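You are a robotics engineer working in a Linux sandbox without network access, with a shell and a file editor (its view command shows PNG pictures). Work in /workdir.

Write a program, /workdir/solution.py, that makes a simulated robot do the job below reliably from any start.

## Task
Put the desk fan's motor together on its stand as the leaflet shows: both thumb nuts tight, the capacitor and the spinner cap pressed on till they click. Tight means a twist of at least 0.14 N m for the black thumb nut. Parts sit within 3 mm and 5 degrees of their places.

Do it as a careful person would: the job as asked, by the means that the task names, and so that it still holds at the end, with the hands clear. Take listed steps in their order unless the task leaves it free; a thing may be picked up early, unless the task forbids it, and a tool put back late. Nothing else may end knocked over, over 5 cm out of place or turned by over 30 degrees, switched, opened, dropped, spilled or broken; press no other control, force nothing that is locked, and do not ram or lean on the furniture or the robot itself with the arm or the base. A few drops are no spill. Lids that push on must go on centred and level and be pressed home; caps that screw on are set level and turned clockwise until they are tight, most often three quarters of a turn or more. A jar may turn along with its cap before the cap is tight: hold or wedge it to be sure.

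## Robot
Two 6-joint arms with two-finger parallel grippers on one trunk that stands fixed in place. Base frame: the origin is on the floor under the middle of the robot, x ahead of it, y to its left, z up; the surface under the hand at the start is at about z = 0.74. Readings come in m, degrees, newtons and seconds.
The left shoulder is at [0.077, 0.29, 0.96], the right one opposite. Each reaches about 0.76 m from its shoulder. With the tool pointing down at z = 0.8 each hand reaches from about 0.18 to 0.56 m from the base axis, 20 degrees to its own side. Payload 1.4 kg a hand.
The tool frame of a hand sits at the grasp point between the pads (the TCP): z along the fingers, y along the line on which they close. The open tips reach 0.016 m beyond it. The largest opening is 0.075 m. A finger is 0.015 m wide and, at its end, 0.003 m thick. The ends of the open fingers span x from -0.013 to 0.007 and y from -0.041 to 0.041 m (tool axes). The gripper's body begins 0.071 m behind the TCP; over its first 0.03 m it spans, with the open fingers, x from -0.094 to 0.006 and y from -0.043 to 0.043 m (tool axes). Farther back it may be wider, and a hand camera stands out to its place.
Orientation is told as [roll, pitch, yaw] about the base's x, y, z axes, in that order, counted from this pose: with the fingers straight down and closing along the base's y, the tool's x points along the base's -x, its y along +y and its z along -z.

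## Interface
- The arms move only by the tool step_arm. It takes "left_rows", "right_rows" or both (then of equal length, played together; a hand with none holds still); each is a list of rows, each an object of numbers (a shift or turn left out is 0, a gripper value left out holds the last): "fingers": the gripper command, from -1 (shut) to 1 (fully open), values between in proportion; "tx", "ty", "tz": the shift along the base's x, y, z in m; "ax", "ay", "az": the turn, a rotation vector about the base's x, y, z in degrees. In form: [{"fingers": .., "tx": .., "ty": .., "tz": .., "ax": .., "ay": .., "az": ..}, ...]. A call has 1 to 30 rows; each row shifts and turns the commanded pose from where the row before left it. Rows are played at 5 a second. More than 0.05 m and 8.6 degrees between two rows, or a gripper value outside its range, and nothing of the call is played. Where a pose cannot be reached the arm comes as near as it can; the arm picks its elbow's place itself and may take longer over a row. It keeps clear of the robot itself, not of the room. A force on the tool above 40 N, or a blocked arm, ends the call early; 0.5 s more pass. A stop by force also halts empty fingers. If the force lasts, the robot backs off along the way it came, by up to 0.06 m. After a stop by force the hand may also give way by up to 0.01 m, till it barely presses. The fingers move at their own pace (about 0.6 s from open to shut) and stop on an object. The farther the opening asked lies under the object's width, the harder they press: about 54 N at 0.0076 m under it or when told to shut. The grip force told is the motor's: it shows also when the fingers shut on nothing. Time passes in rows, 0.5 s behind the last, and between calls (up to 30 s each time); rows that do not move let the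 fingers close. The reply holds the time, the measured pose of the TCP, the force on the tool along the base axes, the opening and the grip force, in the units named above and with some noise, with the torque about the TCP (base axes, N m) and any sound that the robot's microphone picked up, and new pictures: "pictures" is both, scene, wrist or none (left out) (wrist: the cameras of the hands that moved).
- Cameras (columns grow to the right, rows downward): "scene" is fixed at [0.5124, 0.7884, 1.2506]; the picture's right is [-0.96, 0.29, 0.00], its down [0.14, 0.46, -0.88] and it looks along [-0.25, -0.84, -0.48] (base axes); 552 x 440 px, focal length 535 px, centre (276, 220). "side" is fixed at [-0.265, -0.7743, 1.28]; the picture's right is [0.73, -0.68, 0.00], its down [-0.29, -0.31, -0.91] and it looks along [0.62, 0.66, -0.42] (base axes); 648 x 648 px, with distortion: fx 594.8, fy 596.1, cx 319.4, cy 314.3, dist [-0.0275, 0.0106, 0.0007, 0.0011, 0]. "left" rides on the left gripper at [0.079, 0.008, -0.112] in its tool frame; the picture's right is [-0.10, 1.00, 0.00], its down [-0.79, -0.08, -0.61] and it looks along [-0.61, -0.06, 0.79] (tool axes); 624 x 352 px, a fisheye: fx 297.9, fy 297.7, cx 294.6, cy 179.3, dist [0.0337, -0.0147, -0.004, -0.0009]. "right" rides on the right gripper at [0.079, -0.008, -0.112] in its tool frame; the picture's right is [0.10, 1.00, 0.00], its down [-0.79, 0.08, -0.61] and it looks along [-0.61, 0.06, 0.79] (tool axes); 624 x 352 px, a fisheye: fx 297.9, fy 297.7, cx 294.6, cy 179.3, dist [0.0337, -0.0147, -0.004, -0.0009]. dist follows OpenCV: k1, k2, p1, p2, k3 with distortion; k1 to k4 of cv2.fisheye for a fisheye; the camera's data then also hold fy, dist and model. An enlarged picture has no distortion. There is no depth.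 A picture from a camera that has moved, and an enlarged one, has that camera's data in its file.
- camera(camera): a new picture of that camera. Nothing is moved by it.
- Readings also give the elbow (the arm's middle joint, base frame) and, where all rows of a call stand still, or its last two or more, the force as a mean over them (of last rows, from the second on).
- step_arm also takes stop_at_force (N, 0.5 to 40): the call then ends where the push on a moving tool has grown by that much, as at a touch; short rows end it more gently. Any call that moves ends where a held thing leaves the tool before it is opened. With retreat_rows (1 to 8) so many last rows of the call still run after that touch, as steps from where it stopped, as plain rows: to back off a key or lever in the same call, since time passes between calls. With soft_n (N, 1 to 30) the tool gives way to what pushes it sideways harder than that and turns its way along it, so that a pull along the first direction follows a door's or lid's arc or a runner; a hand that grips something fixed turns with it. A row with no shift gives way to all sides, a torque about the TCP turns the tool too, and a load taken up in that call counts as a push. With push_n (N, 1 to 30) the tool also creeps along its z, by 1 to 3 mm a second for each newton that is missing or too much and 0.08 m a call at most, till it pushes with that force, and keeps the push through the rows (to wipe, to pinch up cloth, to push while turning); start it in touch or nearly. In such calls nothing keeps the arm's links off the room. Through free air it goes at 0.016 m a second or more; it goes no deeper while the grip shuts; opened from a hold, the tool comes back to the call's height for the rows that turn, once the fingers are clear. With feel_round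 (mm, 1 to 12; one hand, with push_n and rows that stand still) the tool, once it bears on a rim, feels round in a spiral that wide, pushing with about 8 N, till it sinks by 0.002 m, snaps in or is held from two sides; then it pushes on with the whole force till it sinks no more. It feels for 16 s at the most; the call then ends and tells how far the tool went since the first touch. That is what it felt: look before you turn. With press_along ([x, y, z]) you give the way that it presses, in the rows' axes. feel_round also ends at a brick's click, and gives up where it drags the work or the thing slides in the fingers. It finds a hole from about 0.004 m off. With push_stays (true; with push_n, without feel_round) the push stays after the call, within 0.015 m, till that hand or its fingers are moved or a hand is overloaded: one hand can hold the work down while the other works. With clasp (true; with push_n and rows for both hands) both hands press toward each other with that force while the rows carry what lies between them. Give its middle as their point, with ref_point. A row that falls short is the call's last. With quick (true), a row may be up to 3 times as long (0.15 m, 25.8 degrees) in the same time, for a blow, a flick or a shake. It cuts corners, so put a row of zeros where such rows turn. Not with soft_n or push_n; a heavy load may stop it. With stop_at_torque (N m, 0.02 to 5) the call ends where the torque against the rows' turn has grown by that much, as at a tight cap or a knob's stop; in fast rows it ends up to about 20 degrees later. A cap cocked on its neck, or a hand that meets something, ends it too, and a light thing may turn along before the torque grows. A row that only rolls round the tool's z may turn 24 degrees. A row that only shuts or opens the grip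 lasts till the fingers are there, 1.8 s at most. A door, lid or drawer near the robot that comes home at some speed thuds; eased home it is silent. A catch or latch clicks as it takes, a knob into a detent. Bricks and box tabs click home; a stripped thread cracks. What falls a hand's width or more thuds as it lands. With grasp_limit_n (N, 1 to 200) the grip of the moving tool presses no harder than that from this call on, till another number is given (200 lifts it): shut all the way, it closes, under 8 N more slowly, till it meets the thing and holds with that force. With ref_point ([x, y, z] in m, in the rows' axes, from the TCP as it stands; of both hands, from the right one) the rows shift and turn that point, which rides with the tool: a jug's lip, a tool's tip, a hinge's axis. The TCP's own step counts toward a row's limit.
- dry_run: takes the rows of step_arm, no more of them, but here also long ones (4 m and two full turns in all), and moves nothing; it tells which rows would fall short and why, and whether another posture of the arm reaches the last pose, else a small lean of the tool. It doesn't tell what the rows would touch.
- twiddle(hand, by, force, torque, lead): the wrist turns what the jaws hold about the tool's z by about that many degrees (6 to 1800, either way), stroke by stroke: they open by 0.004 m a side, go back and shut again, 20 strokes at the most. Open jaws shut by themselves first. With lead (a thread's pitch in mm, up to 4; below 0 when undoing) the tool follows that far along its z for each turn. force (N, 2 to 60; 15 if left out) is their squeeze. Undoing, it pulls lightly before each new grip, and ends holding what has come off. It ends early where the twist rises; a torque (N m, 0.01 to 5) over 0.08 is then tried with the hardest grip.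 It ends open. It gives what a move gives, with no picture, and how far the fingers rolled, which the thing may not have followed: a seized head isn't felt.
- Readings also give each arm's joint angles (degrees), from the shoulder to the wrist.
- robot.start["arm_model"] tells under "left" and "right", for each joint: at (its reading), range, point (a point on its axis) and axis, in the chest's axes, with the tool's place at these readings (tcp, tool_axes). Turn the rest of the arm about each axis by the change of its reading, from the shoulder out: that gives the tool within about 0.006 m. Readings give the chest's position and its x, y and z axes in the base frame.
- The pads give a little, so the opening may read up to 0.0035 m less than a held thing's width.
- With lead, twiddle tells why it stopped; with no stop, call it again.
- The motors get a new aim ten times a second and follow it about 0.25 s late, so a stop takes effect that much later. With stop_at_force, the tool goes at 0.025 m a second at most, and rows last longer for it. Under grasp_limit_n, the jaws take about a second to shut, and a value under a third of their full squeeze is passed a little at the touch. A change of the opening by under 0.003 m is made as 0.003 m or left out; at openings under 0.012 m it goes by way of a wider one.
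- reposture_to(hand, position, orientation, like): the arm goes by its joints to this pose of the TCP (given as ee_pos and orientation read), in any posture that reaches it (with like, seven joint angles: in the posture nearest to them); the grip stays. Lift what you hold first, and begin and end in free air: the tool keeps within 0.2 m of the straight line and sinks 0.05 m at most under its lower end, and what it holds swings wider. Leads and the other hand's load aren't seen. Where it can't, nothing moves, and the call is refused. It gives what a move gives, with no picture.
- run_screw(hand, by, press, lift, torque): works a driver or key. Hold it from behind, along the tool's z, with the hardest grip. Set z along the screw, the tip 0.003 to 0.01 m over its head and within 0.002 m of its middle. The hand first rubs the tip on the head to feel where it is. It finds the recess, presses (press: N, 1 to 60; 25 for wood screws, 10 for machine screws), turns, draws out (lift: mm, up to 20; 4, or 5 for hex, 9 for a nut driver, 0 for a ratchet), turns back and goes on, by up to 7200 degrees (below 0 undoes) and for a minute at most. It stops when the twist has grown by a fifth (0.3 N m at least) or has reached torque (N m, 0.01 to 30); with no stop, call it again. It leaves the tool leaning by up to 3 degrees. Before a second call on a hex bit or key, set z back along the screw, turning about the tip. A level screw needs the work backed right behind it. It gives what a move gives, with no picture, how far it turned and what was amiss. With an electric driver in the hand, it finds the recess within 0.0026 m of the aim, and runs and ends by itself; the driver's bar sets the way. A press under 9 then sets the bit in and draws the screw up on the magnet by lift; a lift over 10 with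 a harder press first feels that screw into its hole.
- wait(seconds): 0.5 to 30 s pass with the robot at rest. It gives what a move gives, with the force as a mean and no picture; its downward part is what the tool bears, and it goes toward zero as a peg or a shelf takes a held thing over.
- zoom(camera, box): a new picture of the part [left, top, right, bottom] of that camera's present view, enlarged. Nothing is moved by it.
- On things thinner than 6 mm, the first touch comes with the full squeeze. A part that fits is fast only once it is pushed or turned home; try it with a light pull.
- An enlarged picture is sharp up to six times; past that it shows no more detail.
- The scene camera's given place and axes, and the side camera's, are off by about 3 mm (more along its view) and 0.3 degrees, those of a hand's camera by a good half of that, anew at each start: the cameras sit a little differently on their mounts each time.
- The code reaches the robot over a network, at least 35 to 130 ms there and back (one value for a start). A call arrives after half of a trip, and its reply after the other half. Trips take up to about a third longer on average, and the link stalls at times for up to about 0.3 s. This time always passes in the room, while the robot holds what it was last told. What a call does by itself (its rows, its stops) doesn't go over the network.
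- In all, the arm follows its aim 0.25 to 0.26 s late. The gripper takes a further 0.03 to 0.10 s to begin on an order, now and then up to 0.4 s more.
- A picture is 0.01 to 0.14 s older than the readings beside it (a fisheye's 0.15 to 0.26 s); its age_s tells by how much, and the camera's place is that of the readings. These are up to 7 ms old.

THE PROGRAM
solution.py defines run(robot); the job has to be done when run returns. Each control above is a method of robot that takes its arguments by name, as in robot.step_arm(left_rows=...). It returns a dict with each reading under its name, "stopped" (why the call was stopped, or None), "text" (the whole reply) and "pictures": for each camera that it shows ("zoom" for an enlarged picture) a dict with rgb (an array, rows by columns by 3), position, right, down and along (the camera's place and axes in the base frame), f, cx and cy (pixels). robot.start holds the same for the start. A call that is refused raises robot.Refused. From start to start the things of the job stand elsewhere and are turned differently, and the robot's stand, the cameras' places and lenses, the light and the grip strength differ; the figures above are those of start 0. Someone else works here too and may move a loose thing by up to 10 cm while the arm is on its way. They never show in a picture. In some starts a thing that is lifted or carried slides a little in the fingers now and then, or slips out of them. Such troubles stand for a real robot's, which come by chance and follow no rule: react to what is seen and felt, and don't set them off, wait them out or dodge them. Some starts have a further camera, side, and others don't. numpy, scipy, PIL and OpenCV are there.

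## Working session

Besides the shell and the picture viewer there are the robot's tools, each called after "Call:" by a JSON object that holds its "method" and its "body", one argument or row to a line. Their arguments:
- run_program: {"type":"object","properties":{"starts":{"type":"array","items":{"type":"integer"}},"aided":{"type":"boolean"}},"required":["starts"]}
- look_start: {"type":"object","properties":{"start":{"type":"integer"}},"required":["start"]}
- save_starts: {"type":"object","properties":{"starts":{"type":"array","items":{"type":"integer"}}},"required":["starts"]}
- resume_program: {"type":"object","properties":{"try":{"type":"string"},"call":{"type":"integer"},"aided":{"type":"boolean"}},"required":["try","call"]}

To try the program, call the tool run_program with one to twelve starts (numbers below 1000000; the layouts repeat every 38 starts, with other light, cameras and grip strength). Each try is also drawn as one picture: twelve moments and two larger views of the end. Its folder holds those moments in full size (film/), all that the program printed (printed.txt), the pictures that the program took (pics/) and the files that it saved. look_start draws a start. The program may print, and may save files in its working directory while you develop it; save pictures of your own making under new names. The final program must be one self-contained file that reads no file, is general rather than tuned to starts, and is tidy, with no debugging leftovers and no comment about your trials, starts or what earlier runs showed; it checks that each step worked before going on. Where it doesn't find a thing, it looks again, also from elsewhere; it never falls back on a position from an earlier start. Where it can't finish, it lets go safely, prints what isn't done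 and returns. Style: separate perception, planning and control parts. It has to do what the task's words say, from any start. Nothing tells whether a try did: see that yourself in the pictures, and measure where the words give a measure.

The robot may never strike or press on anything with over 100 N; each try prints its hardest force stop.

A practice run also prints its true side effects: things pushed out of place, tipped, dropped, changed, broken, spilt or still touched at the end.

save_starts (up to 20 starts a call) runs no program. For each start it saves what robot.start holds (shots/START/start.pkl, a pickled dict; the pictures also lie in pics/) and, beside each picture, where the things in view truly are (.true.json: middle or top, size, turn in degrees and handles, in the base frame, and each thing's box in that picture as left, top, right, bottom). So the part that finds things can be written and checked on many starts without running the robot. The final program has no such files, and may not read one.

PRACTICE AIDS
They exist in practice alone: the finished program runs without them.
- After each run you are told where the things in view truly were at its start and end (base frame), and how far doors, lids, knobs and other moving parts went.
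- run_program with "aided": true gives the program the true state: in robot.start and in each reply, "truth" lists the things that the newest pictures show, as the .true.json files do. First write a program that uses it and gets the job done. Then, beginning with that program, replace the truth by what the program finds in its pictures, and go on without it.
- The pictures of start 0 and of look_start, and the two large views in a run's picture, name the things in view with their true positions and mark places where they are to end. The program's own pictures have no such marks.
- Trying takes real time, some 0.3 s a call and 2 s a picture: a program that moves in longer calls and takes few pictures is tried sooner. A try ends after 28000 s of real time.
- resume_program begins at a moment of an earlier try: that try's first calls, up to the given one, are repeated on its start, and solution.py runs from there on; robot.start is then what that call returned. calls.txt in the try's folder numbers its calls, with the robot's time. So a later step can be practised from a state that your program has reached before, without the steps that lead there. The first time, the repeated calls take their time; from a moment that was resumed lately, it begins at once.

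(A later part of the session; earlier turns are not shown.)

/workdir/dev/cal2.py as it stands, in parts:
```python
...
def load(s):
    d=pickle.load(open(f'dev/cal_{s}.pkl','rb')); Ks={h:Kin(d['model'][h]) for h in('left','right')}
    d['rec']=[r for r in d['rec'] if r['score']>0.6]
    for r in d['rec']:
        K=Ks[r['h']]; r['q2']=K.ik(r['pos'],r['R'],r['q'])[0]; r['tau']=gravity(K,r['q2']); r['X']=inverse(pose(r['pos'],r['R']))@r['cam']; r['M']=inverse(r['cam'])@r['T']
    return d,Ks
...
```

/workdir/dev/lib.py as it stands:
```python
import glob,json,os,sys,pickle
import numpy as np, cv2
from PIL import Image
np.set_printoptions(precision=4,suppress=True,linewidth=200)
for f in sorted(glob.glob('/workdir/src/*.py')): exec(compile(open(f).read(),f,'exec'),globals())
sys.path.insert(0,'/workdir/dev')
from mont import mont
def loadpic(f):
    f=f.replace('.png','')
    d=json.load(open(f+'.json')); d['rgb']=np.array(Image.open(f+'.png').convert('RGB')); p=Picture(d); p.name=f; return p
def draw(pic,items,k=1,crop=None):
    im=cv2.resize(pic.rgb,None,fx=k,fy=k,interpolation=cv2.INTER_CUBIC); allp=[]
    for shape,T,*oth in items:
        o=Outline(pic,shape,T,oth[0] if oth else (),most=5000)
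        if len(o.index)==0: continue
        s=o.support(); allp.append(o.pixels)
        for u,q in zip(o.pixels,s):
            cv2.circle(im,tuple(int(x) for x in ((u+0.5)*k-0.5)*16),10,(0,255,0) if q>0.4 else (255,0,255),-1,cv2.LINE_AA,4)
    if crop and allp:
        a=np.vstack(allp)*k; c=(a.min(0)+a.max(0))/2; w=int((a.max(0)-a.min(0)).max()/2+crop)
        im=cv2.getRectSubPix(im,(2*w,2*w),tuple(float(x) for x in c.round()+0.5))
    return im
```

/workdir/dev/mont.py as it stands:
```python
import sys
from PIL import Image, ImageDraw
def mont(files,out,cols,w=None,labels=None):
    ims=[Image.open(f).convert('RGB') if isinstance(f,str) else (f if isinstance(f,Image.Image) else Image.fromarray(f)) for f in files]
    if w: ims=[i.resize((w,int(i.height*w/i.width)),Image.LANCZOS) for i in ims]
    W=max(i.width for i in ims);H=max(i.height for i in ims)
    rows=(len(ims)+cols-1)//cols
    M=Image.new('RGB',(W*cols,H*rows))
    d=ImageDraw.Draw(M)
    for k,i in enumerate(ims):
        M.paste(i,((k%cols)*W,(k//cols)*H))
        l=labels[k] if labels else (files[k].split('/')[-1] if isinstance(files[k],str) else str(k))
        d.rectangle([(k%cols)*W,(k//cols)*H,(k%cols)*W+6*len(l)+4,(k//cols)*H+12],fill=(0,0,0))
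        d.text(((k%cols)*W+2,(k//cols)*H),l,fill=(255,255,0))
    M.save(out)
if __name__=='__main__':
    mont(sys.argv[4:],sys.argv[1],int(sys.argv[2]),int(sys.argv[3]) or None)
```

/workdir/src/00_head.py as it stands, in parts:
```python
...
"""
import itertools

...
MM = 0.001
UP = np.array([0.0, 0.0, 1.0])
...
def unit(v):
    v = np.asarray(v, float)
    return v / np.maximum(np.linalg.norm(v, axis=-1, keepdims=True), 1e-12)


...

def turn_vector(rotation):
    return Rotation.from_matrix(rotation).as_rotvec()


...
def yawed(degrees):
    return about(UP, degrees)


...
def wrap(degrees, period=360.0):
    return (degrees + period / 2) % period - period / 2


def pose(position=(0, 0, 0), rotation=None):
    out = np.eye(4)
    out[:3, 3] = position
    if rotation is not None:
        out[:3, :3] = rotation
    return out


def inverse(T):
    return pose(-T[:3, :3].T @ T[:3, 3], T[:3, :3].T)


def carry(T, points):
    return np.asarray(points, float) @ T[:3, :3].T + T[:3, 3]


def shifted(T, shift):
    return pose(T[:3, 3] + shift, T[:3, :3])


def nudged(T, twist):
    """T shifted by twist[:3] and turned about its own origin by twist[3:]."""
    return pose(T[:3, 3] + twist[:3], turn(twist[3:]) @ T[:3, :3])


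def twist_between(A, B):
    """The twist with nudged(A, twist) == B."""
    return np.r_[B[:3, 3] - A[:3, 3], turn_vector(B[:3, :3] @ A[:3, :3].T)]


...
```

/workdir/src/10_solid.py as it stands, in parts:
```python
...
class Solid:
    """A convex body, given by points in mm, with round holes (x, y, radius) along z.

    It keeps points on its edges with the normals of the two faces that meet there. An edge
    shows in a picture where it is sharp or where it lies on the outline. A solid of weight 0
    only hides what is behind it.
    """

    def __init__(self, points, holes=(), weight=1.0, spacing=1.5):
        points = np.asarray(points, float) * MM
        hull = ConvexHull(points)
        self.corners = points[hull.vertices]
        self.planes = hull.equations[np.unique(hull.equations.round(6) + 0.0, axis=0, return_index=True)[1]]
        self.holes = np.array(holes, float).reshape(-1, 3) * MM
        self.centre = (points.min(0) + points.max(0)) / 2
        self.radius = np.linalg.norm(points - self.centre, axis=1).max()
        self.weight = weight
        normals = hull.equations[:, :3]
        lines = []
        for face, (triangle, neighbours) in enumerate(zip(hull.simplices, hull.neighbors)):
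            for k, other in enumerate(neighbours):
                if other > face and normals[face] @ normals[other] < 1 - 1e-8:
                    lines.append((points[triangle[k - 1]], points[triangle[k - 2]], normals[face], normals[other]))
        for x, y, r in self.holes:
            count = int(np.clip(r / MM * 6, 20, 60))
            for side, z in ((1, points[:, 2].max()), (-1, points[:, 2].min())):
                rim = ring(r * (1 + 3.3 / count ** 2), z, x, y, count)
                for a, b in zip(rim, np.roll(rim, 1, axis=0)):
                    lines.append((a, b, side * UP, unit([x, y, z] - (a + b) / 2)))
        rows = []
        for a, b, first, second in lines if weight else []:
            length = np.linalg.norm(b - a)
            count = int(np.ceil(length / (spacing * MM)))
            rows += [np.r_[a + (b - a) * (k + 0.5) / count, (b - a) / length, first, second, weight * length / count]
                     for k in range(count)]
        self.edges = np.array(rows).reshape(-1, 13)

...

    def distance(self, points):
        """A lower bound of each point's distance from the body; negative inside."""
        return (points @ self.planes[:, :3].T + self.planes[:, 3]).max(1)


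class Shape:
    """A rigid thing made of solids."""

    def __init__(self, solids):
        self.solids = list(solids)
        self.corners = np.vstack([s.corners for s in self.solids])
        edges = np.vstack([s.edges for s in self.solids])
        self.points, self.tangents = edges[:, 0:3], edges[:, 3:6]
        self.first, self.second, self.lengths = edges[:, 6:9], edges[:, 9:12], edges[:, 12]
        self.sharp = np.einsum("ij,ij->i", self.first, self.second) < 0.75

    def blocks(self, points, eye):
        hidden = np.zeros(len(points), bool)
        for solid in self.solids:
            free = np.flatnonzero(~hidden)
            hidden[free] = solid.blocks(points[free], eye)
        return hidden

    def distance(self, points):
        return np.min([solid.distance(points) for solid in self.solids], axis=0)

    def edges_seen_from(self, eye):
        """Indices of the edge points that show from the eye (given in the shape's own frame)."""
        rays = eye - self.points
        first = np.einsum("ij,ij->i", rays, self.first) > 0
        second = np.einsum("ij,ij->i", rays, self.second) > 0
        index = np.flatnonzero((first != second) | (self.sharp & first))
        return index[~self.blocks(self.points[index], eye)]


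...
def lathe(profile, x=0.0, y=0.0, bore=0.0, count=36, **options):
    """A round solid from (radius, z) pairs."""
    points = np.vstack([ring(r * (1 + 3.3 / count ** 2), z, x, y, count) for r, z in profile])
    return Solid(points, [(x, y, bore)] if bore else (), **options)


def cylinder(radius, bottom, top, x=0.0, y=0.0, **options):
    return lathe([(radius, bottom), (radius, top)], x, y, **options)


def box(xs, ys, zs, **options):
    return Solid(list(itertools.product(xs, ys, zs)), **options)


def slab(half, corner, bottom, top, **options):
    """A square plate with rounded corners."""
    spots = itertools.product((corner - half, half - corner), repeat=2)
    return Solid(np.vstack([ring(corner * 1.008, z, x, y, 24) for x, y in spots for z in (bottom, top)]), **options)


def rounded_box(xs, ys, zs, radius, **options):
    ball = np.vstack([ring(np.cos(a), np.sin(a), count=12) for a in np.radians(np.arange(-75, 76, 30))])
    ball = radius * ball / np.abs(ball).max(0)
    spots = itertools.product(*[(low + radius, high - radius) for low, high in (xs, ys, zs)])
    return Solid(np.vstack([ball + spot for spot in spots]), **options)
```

```bash
cd /workdir && python3 - <<'E'
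import re
s=open('src/10_solid.py').read()
s=s.replace('''    shows in a picture where it is sharp or where it lies on the outline. A solid of weight 0
    only hides what is behind it.
    """

    def __init__(self, points, holes=(), weight=1.0, spacing=1.5):''','''    shows in a picture where it is sharp or where it lies on the outline. A solid of weight 0
    only hides what is behind it. A sheet has no edges but the line through its points.
    """

    def __init__(self, points, holes=(), weight=1.0, spacing=1.5, sheet=False):''')
s=s.replace('''        for x, y, r in self.holes:
            count = int(np.clip(r / MM * 6, 20, 60))''','''        if sheet:
            lines = [(a, b, UP, -UP) for a, b in zip(points, points[1:])]
        for x, y, r in self.holes:
            count = int(np.clip(r / MM * 6, 20, 60))''')
s=s.replace('''        for a, b, first, second in lines if weight else []:''','''        for a, b, first, second in lines:''')
s=s.replace('''        edges = np.vstack([s.edges for s in self.solids])
        self.points,''','''        self.centre = (self.corners.min(0) + self.corners.max(0)) / 2
        self.radius = np.linalg.norm(self.corners - self.centre, axis=1).max()
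        edges = np.vstack([s.edges for s in self.solids])
        self.probes = edges[np.unique(np.round(edges[:, :3] / probe_spacing), axis=0, return_index=True)[1], :3]
        edges = edges[edges[:, 12] > 0]
        self.points,''')
s=s.replace('''    """A rigid thing made of solids."""

    def __init__(self, solids):''','''    """A rigid thing made of solids. Its probes are the points that stand for it in tests of clearance."""

    def __init__(self, solids, probe_spacing=3 * MM):''')
s=s.replace('''    def distance(self, points):
        return np.min([solid.distance(points) for solid in self.solids], axis=0)
''','''    def distance(self, points, most):
        """Each point's distance from the shape, as far as it is less than most."""
        result = np.full(len(points), most)
        near = np.flatnonzero(np.linalg.norm(points - self.centre, axis=1) < self.radius + most)
        for solid in self.solids if len(near) else []:
            index = near[np.all(np.abs(points[near] - solid.centre) < solid.half + most, axis=1)]
            result[index] = np.minimum(result[index], solid.distance(points[index]))
        return result
''')
s=s.replace('''        self.radius = np.linalg.norm(points - self.centre, axis=1).max()
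        self.weight = weight
''','''        self.half = points.max(0) - self.centre
        self.radius = np.linalg.norm(points - self.centre, axis=1).max()
''')
open('src/10_solid.py','w').write(s)
s=open('src/00_head.py').read()
s=s.replace('''def turn_vector(rotation):''','''def turns(axis, radians):
    """Rotation matrices about one unit axis, for an array of angles."""
    cross = np.cross(np.eye(3), axis)
    radians = np.asarray(radians, float)[..., None, None]
    return np.eye(3) + np.sin(radians) * cross + (1 - np.cos(radians)) * (cross @ cross)


def turn_vector(rotation):''')
s=s.replace('''    out = np.eye(4)
    out[:3, 3] = position
    if rotation is not None:
        out[:3, :3] = rotation
    return out


def inverse(T):
    return pose(-T[:3, :3].T @ T[:3, 3], T[:3, :3].T)
''','''    """One pose, or a stack of them."""
    position, rotation = np.asarray(position, float), np.eye(3) if rotation is None else np.asarray(rotation)
    out = np.zeros(np.broadcast_shapes(position.shape[:-1], rotation.shape[:-2]) + (4, 4))
    out[..., :3, :3], out[..., :3, 3], out[..., 3, 3] = rotation, position, 1
    return out


def inverse(T):
    back = np.swapaxes(T[..., :3, :3], -1, -2)
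    return pose(-np.einsum("...ij,...j->...i", back, T[..., :3, 3]), back)
''')
s=s.replace('''    return np.asarray(points, float) @ T[:3, :3].T + T[:3, 3]
''','''    """Points (or one point) moved by a pose, or by each pose of a stack."""
    points = np.asarray(points, float)
    origin = T[..., None, :3, 3] if points.ndim > 1 else T[..., :3, 3]
    return points @ np.swapaxes(T[..., :3, :3], -1, -2) + origin
''')
s=s.replace('''    return pose(T[:3, 3] + shift, T[:3, :3])
''','''    return pose(T[..., :3, 3] + shift, T[..., :3, :3])
''')
open('src/00_head.py','w').write(s)
E
cat > src/15_things.py <<'E'


def corner_spots(half=25.5):
    return list(itertools.product((half, -half), repeat=2))


def stand_shape():
    """The stand, seen from the motor's axis on the table; x points to the capacitor's clip."""
    solids = [rounded_box((-60, 85), (-55, 55), (0, 12), 2.7), slab(31, 4.7, 12, 15.4),
              cylinder(12, 15.4, 23, bore=7.9, count=48)]
    solids += [cylinder(5.15, 15.4, 35, x, y) for x, y in corner_spots()]
    tip = [(2.4 * np.cos(a), 82.6 + 2.4 * np.sin(a)) for a in np.radians([0, 20, 40, 60, 80])]
    for s in (1, -1):
        solids += [lathe([(2.4, 35)] + tip, 25.5 * s, 25.5 * s, count=24),
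                   box((29.4 * s, 31.1 * s), (-21, 21), (15.4, 21.5)),
                   box((-21, 21), (29.4 * s, 31.1 * s), (15.4, 21.5)),
                   box((49.4, 71), (19 * s, 21.85 * s), (12, 18.7)),
                   box((49.4, 52.3), (9.1 * s, 19 * s), (12, 18.7)),
                   box((68.1, 71), (9.1 * s, 19 * s), (12, 18.7))]
    return Shape(solids)


def stator_shape():
    holes = [(x, y, 3.1) for x, y in corner_spots()] + [(0, 0, 18.25)]
    return Shape([slab(31, 5.2, 0, 18, holes=holes), cylinder(27, 18, 26, bore=19, weight=0),
                  cylinder(27, -8, 0, bore=19, weight=0)])


def rotor_shape():
    return Shape([lathe([(3, 0), (3.9, 1), (3.9, 16)], weight=0.3), cylinder(17, 16, 34, count=48),
                  cylinder(3.9, 34, 68.6), lathe([(2.95, 68.6), (2.95, 104), (2, 105)])])


def shell_shape():
    vents = [(19 * np.cos(a), 19 * np.sin(a), 3.87) for a in np.radians(np.arange(22.5, 360, 45))]
    solids = [slab(31, 5, 13, 16, holes=[(x, y, 3.1) for x, y in corner_spots()] + vents + [(0, 0, 4.3)]),
              cylinder(9, 16, 21, bore=4.3)]
    solids += [cylinder(5.4, 0, 13, x, y, bore=3.1, weight=0.5) for x, y in corner_spots()]
    for s in (1, -1):
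        solids += [box((29.2 * s, 31 * s), (-21, 21), (4, 13), weight=0.5),
                   box((-21, 21), (29.2 * s, 31 * s), (4, 13), weight=0.5)]
    return Shape(solids)


def blade_shape():
    rim = np.array([(15.5, 7, 15), (30.4, 17.4, 15), (40.3, 27.9, 15.2), (46.8, 32.5, 15.3), (54.9, 34.4, 15.5),
                    (66, 31.4, 15.4), (82, 11.1, 11.1), (79.8, -18.3, 6.7), (61.8, -39.1, 3.5), (49, -43.1, 3.5),
                    (38.4, -41.9, 3.4), (31, -37.3, 3.3), (24.6, -30.2, 3.3), (13.2, -11, 3.4)])
    return Shape([cylinder(17, 0, 26, bore=3.25, count=48)]
                 + [Solid(rim @ yawed(a).T, weight=0.15, sheet=True) for a in (0, 120, 240)])


def finger_solids(side, gap):
    """A finger in the tool's frame: its tip, its shank and its foot."""
    def section(z, back, inner, front_outer, back_outer):
        corners = [(6.7, inner), (6.7, front_outer), (back, inner), (back, back_outer)]
        return [(x, side * (gap / MM / 2 + y), z) for x, y in corners]

    end = [(x, side * (gap / MM / 2 + y), 16) for x in (-3.3, 5.5) for y in (0.7, 2.0)]
    knee, root = section(-13.2, -31, 0.8, 7.6, 4.1), section(-56, -68, 3, 25.7, 8)
    solids = [Solid(end + section(15, -4.3, 0.5, 2.6, 1.5) + knee, spacing=1.0), Solid(knee + root, spacing=3),
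              Solid(root + section(-71, -94, 3, 25.7, 14), weight=0, spacing=6)]
    for solid in solids[:2]:
        solid.edges[np.min(np.abs(solid.edges[:, 2:3] / MM - (-13.2, -56)), axis=1) < 0.01, 12] = 0
    return solids


@functools.lru_cache(maxsize=None)
def hand_of_gap(millimetres):
    body = [box((-94, 7), (-50, 50), (-101, -70), weight=0, spacing=10),
            cylinder(33, -170, -101, -44, weight=0, spacing=12, count=12),
            box((-90, 10), (-40, 40), (-275, -170), weight=0, spacing=20),
            box((-15, 80), (-14, 14), (-145, -125), weight=0, spacing=10)]
    fingers = finger_solids(1, millimetres * MM) + finger_solids(-1, millimetres * MM)
    shape = Shape(fingers + body)
    shape.sharp[:] = False
    return shape


def hand_shape(gap):
    """The hand in the tool's frame, without its camera."""
    return hand_of_gap(round(gap / MM * 2) / 2)


CAMERA_BODY = Shape([lathe([(12, -146), (22, -132), (22, -116), (12, -102)], 88, 0, count=8, weight=0, spacing=8)])
ROBOT_SHELF = Shape([box((-100, 150), (-420, 420), (835, 890), weight=0, spacing=10)])


class Kind:
    """A kind of thing. Lengths come in mm.

    fold: how many turns about its z look alike (0: it is round). two_way: it is the same upside down.
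    seats: where it belongs on the stand. mouth: how far over a seat it begins to engage.
    widths: across x and y where it is gripped. holds: the heights on it where the pads may take it.
    """

    def __init__(self, name, shape, fold, two_way=False, seats=(), mouth=0, widths=(), holds=()):
        self.name, self.shape, self.fold, self.two_way = name, shape, fold, two_way
        self.seats = [pose(np.array(seat) * MM) for seat in seats]
        self.mouth, self.widths, self.holds = mouth * MM, np.array(widths) * MM, np.array(holds) * MM


STAND = Kind("stand", stand_shape(), 1)
BUSH = Kind("bush", Shape([cylinder(7, 0, 16, bore=4.2, count=48)]), 0, True,
            seats=[(0, 0, 15)], mouth=8, widths=(14, 14), holds=(11, 13, 8))
STATOR = Kind("stator", stator_shape(), 4, True, seats=[(0, 0, 35)], mouth=50, widths=(62, 62), holds=(8, 11))
ROTOR = Kind("rotor", rotor_shape(), 0, seats=[(0, 0, 15)], mouth=30, widths=(7.8, 7.8), holds=(56, 62))
COLLAR = Kind("collar", Shape([cylinder(7, 0, 11, bore=4.3, count=48)]), 0, True,
              seats=[(0, 0, 49)], mouth=71, widths=(14, 14), holds=(5.5, 7.5))
SHELL = Kind("shell", shell_shape(), 4, seats=[(0, 0, 53)], mouth=54, widths=(62, 62), holds=(8, 11))
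NUT = Kind("thumb nut", Shape([cylinder(9.8, 3, 13, bore=2.85, count=48), cylinder(5.9, 0, 3, bore=2.85)]), 0,
           seats=[(25.5, 25.5, 69), (-25.5, -25.5, 69)], mouth=16, widths=(20, 20), holds=(7, 9))
CAPACITOR = Kind("capacitor", Shape([rounded_box((-7, 7), (-18, 18), (0, 25), 1.6)]), 2,
                 seats=[(60.2, 0, 12)], mouth=7, widths=(14, 36), holds=(13, 17))
BLADE = Kind("fan blade", blade_shape(), 3, seats=[(0, 0, 84)], mouth=36, widths=(34, 34), holds=(20.5, 22))
CAP = Kind("spinner cap", Shape([lathe([(12, 0), (11.4, 15), (8.3, 18.9), (5.7, 19.9), (0.3, 21)])]), 0,
           seats=[(0, 0, 110)], mouth=10, widths=(23.4, 23.4), holds=(8, 11))
SMALL_BOARD = Kind("small board", Shape([box((-70, 70), (-135, 135), (0, 8), spacing=3)]), 2)
LARGE_BOARD = Kind("large board", Shape([box((-100, 100), (-145, 145), (0, 8), spacing=3)]), 2)
E
sed -i 's/^import itertools$/import functools\nimport itertools/' src/00_head.py
cat > src/30_kin.py <<'E'


# ======================================================================================
# Arm model
# ======================================================================================

TOOL_DOWN = np.diag([-1.0, 1.0, -1.0])


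def tool_rotation(yaw, lean=0.0):
    """The tool's axes with the fingers down and leaning away from the camera, then turned by yaw."""
    return turns(UP, np.radians(yaw)) @ turns([0, -1.0, 0], np.radians(lean)) @ TOOL_DOWN


class Chain:
    """The arm as its motors know it: a turning base, three parallel joints and a wrist of two.

    Joint angles are in radians; all methods take one of a kind or a stack.
    """

    def __init__(self, model, chest):
        real = [k for k, axis in enumerate(model["axis"]) if np.linalg.norm(axis) > 0.5]
        self.real = real
        self.at = np.radians(model["at"])[real]
        self.limits = np.radians(model["range"])[real]
        self.points = np.array(model["point"])[real] + chest
        self.axes = unit(np.array(model["axis"])[real])
        self.tool = pose(np.array(model["tcp"]) + chest,
                         Rotation.from_matrix(np.array(model["tool_axes"]).T).as_matrix())
        self.outward = np.cross(self.axes[1], UP)
        wrist = self.points[4] + self.axes[4] * ((self.points[5] - self.points[4]) @ self.axes[4])
        self.wrist = carry(inverse(self.tool), wrist)
        plane = (np.vstack([self.points[1:4], wrist]) - self.points[0]) @ (self.outward + 1j * UP)
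        self.shoulder, self.links = plane[0], np.diff(plane)

    def frames(self, q):
        """The tool's pose, and a point on each joint's axis and its direction."""
        q = np.asarray(q, float)
        T, points, axes = np.broadcast_to(np.eye(4), q.shape[:-1] + (4, 4)), [], []
        for k, (point, axis) in enumerate(zip(self.points, self.axes)):
            points.append(carry(T, point))
            axes.append(T[..., :3, :3] @ axis)
            rotation = turns(axis, q[..., k] - self.at[k])
            T = T @ pose(point - rotation @ point, rotation)
        return T @ self.tool, np.stack(points, -2), np.stack(axes, -2)

    def forward(self, q):
        return self.frames(q)[0]

    def solve(self, T):
        """Joint angles for a tool pose, elbow up, whatever the limits; nan beyond the arm's length."""
        def angle(a, b, axis):
            return np.arctan2(np.cross(a, b) @ axis, np.sum(a * b, -1) - (a @ axis) * (b @ axis))

        pitch, side, roll = self.axes[3:]
        wrist = carry(T, self.wrist) - self.points[0]
        base = angle(self.outward, wrist, self.axes[0])
        rest = turns(self.axes[0], -base) @ T[..., :3, :3] @ self.tool[:3, :3].T
        pointing = rest @ roll
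        level = np.cross(side, pitch) * np.sign(np.cross(side, pitch) @ roll)
        aside = (np.arcsin(np.clip(pointing @ pitch, -1, 1)) * np.sign(np.cross(side, level) @ pitch)
                 - angle(level, roll, side))
        bow = angle(turns(side, aside) @ roll, pointing, pitch)
        spin = angle(side, turns(side, -aside) @ turns(pitch, -bow) @ rest @ side, roll)
        upper, fore, hand = self.links
        span = np.hypot(wrist[..., 0], wrist[..., 1]) + 1j * wrist[..., 2] - self.shoulder - hand * np.exp(-1j * bow)
        cosine = (abs(span) ** 2 + abs(upper) ** 2 - abs(fore) ** 2) / (2 * abs(span) * abs(upper))
        raised = abs(upper) * np.exp(1j * (np.angle(span) + np.arccos(np.where(np.abs(cosine) < 1, cosine, np.nan))))
        with np.errstate(invalid="ignore"):
            first, second = -np.angle(raised / upper), -np.angle((span - raised) / fore)
        q = self.at + np.stack([base, first, second - first, bow - second, aside, spin], -1)
        middle = self.limits.mean(1)
        return middle + wrap(q - middle, 2 * np.pi)

    def slack(self, q):
        """How far, in degrees, the posture is from a joint's limit or from the stretched elbow."""
        stretched = self.at[2] + np.angle(self.links[1] / self.links[0])
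        margins = np.minimum(q - self.limits[:, 0], self.limits[:, 1] - q).min(-1)
        return np.nan_to_num(np.degrees(np.minimum(margins, (q[..., 2] - stretched) / 2 - 0.1)), nan=-90.0)

    def loads(self, q):
        """The torques of the arm's own weight on its joints (N m)."""
        T, points, axes = self.frames(q)
        centres = [(points[..., k, :] + points[..., k + 1, :]) / 2 for k in range(1, 5)] + [carry(T, (-0.035, 0, -0.1))]
        torques = np.zeros(np.shape(q))
        for last, (mass, centre) in enumerate(zip((1.3, 1.0, 0.45, 0.4, 0.75), centres), 2):
            moments = np.cross(centre[..., None, :] - points[..., :last, :], -9.81 * mass * UP)
            torques[..., :last] += np.sum(moments * axes[..., :last, :], -1)
        return torques


class TrueArm:
    """Where the tool really is for given joint readings.

    Its errors: the joints' zeros (6), their give under the arm's weight (4), the play in them, which
    changes as they move (6), the place of the base (6) and that of the tool on the wrist (6).
    """

    ZERO, GIVE, PLAY, BASE, TOOL = slice(0, 6), slice(6, 10), slice(10, 16), slice(16, 22), slice(22, 28)
    PLAY_SIZE = np.radians([0.14, 0.06, 0.06, 0.12, 0.12, 0.12])

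    def __init__(self, chain):
        self.chain = chain
        self.errors = np.zeros(28)
        self.errors[self.GIVE] = np.radians([0.03, 0.03, 0.5, 0.4])
        self.doubt = np.r_[np.radians([1.5, 0.6, 1.0, 3.0, 1.3, 2.6, 0.05, 0.12, 0.45, 0.5]), self.PLAY_SIZE,
                           np.array([6, 4, 3]) * MM, np.radians([0.25, 0.35, 0.1]),
                           np.full(3, 0.6 * MM), np.radians([0.2] * 3)]

    def _bent(self, q):
        bend = self.errors[self.ZERO] + self.errors[self.PLAY]
        return bend + np.r_[0, self.errors[self.GIVE], 0] * self.chain.loads(q)

    def _ends(self):
        foot = self.chain.points[0]
        return nudged(pose(foot), self.errors[self.BASE]) @ pose(-foot), nudged(np.eye(4), self.errors[self.TOOL])

    def forward(self, q):
        base, tool = self._ends()
        return base @ self.chain.forward(q + self._bent(q)) @ tool

    def solve(self, T):
        """The joint readings at which the tool is really at T."""
        base, tool = self._ends()
        real = self.chain.solve(inverse(base) @ T @ inverse(tool))
        return real - self._bent(real - self._bent(real))

    def slopes(self, q, point):
        """The twist, at a point that rides with the tool, for a unit of each error."""
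        def turning(origins, axes):
            return np.r_[np.cross(axes, point - origins).T, axes.T]

        def rigid(origin, axes):
            return np.c_[np.r_[axes.T, np.zeros((3, 3))], turning(origin, axes)]

        T, points, axes = self.chain.frames(q + self._bent(q))
        joints = turning(points, axes)
        return np.c_[joints, (joints * self.chain.loads(q))[:, 1:5], joints,
                     rigid(points[0], np.eye(3)), rigid(T[:3, 3], T[:3, :3].T)]
E
cat > dev/t_kin.py <<'E'
from lib import *
import time
from base import rpy
for s in (0,5):
  d=pickle.load(open(f'shots/{s}/start.pkl','rb'))
  for h in('left','right'):
    C=Chain(d['arm_model'][h],np.array(d['chest position'])); rng=np.random.default_rng(0)
    q=np.radians(rng.uniform([-60,-20,30,-60,20,-110],[60,80,150,80,160,110],(2000,6)))
    T=C.forward(q); t=time.time(); q2=C.solve(T); t=time.time()-t; e=np.degrees(np.abs(q2-q).max(1))
    print(h,np.nanpercentile(e,[50,90,99]),np.isnan(e).mean(),t,np.abs(C.links),np.degrees(C.at[2]+np.angle(C.links[1]/C.links[0])),C.wrist)
A=TrueArm(C); A.errors+=A.doubt*rng.normal(size=28); q0=C.at; T=A.forward(q0); print(np.degrees(A.solve(T)-q0))
S=A.slopes(q0,T[:3,3]); e0=A.errors.copy(); N=[]
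for k in range(28):
    A.errors=e0.copy(); A.errors[k]+=1e-5; N.append(twist_between(T,A.forward(q0))/1e-5)
print(np.abs(np.array(N).T-S).max(0))
for z in (0.76,0.80,0.85,0.9,0.95):
  for lean in (0,10,20,30,-35):
    out=[]
    for yaw in (0,45,90,110):
        r=np.arange(0.15,0.8,0.005); T=pose(np.c_[0.06+r,0*r-0.3,0*r+z],tool_rotation(yaw,lean)); ok=C.slack(C.solve(T))>3; out.append(f'{r[ok].min():.2f}-{r[ok].max():.2f}' if ok.any() else '-')
    print(z,lean,out,end=' | ')
  print()
E
time python3 dev/t_kin.py
```

```text
left [0.0034 0.0084 0.0203] 0.0 0.0075702667236328125 [0.264  0.2522 0.074 ] 13.765931779656011 [-0.044  -0.     -0.1663]
right [0.0054 0.013  0.0308] 0.0 0.008125066757202148 [0.264  0.2522 0.074 ] 13.74358486292037 [-0.044   0.     -0.1662]
left [0.0035 0.0073 0.0261] 0.0 0.0074765682220458984 [0.264  0.2522 0.074 ] 13.779824676239816 [-0.044   0.     -0.1664]
right [0.0186 0.047  0.108 ] 0.0 0.008711814880371094 [0.264  0.2522 0.0739] 13.75562623998433 [-0.0441 -0.     -0.1664]
[-0.0052  0.0007 -0.001   0.0006  0.0001 -0.0052]
[0.0111 0.0065 0.0065 0.0065 0.0096 0.0111 0.0578 0.0347 0.0008 0.0005 0.0111 0.0065 0.0065 0.0065 0.0096 0.0111 0.     0.     0.     0.0055 0.0066 0.0069 0.0114 0.0024 0.0111 0.0103 0.0072 0.0101]
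0.76 0 ['0.15-0.48', '0.15-0.50', '0.15-0.53', '0.15-0.54'] | 0.76 10 ['0.15-0.53', '0.15-0.53', '0.15-0.53', '0.15-0.53'] | 0.76 20 ['0.15-0.57', '0.15-0.56', '0.15-0.53', '0.23-0.51'] | 0.76 30 ['0.20-0.61', '0.16-0.59', '0.15-0.52', '-'] | 0.76 -35 ['0.15-0.32', '0.15-0.37', '0.15-0.50', '0.15-0.57'] | 
0.8 0 ['0.15-0.48', '0.15-0.49', '0.15-0.52', '0.15-0.54'] | 0.8 10 ['0.15-0.52', '0.15-0.52', '0.15-0.52', '0.15-0.52'] | 0.8 20 ['0.15-0.56', '0.15-0.55', '0.15-0.52', '0.23-0.51'] | 0.8 30 ['0.18-0.61', '0.15-0.58', '0.15-0.52', '-'] | 0.8 -35 ['0.15-0.31', '0.15-0.36', '0.15-0.50', '0.15-0.57'] | 
0.85 0 ['0.15-0.47', '0.15-0.48', '0.15-0.51', '0.15-0.53'] | 0.85 10 ['0.15-0.51', '0.15-0.51', '0.15-0.51', '0.15-0.51'] | 0.85 20 ['0.15-0.55', '0.15-0.54', '0.15-0.51', '0.23-0.49'] | 0.85 30 ['0.15-0.60', '0.15-0.57', '0.15-0.51', '-'] | 0.85 -35 ['0.15-0.27', '0.15-0.32', '0.15-0.49', '0.15-0.56'] | 
0.9 0 ['0.15-0.45', '0.15-0.46', '0.15-0.49', '0.15-0.51'] | 0.9 10 ['0.15-0.49', '0.15-0.49', '0.15-0.49', '0.15-0.48'] | 0.9 20 ['0.15-0.54', '0.15-0.53', '0.15-0.49', '0.23-0.45'] | 0.9 30 ['0.15-0.58', '0.15-0.56', '0.15-0.48', '-'] | 0.9 -35 ['0.15-0.21', '0.15-0.27', '0.15-0.47', '0.15-0.55'] | 
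0.95 0 ['0.15-0.41', '0.15-0.42', '0.15-0.45', '0.15-0.46'] | 0.95 10 ['0.15-0.47', '0.15-0.47', '0.15-0.45', '0.15-0.43'] | 0.95 20 ['0.15-0.52', '0.15-0.50', '0.15-0.44', '0.23-0.39'] | 0.95 30 ['0.15-0.56', '0.15-0.54', '0.15-0.43', '-'] | 0.95 -35 ['-', '-', '0.15-0.42', '0.15-0.53'] | 
real	0m3.517s
user	0m3.013s
sys	0m0.410s
```

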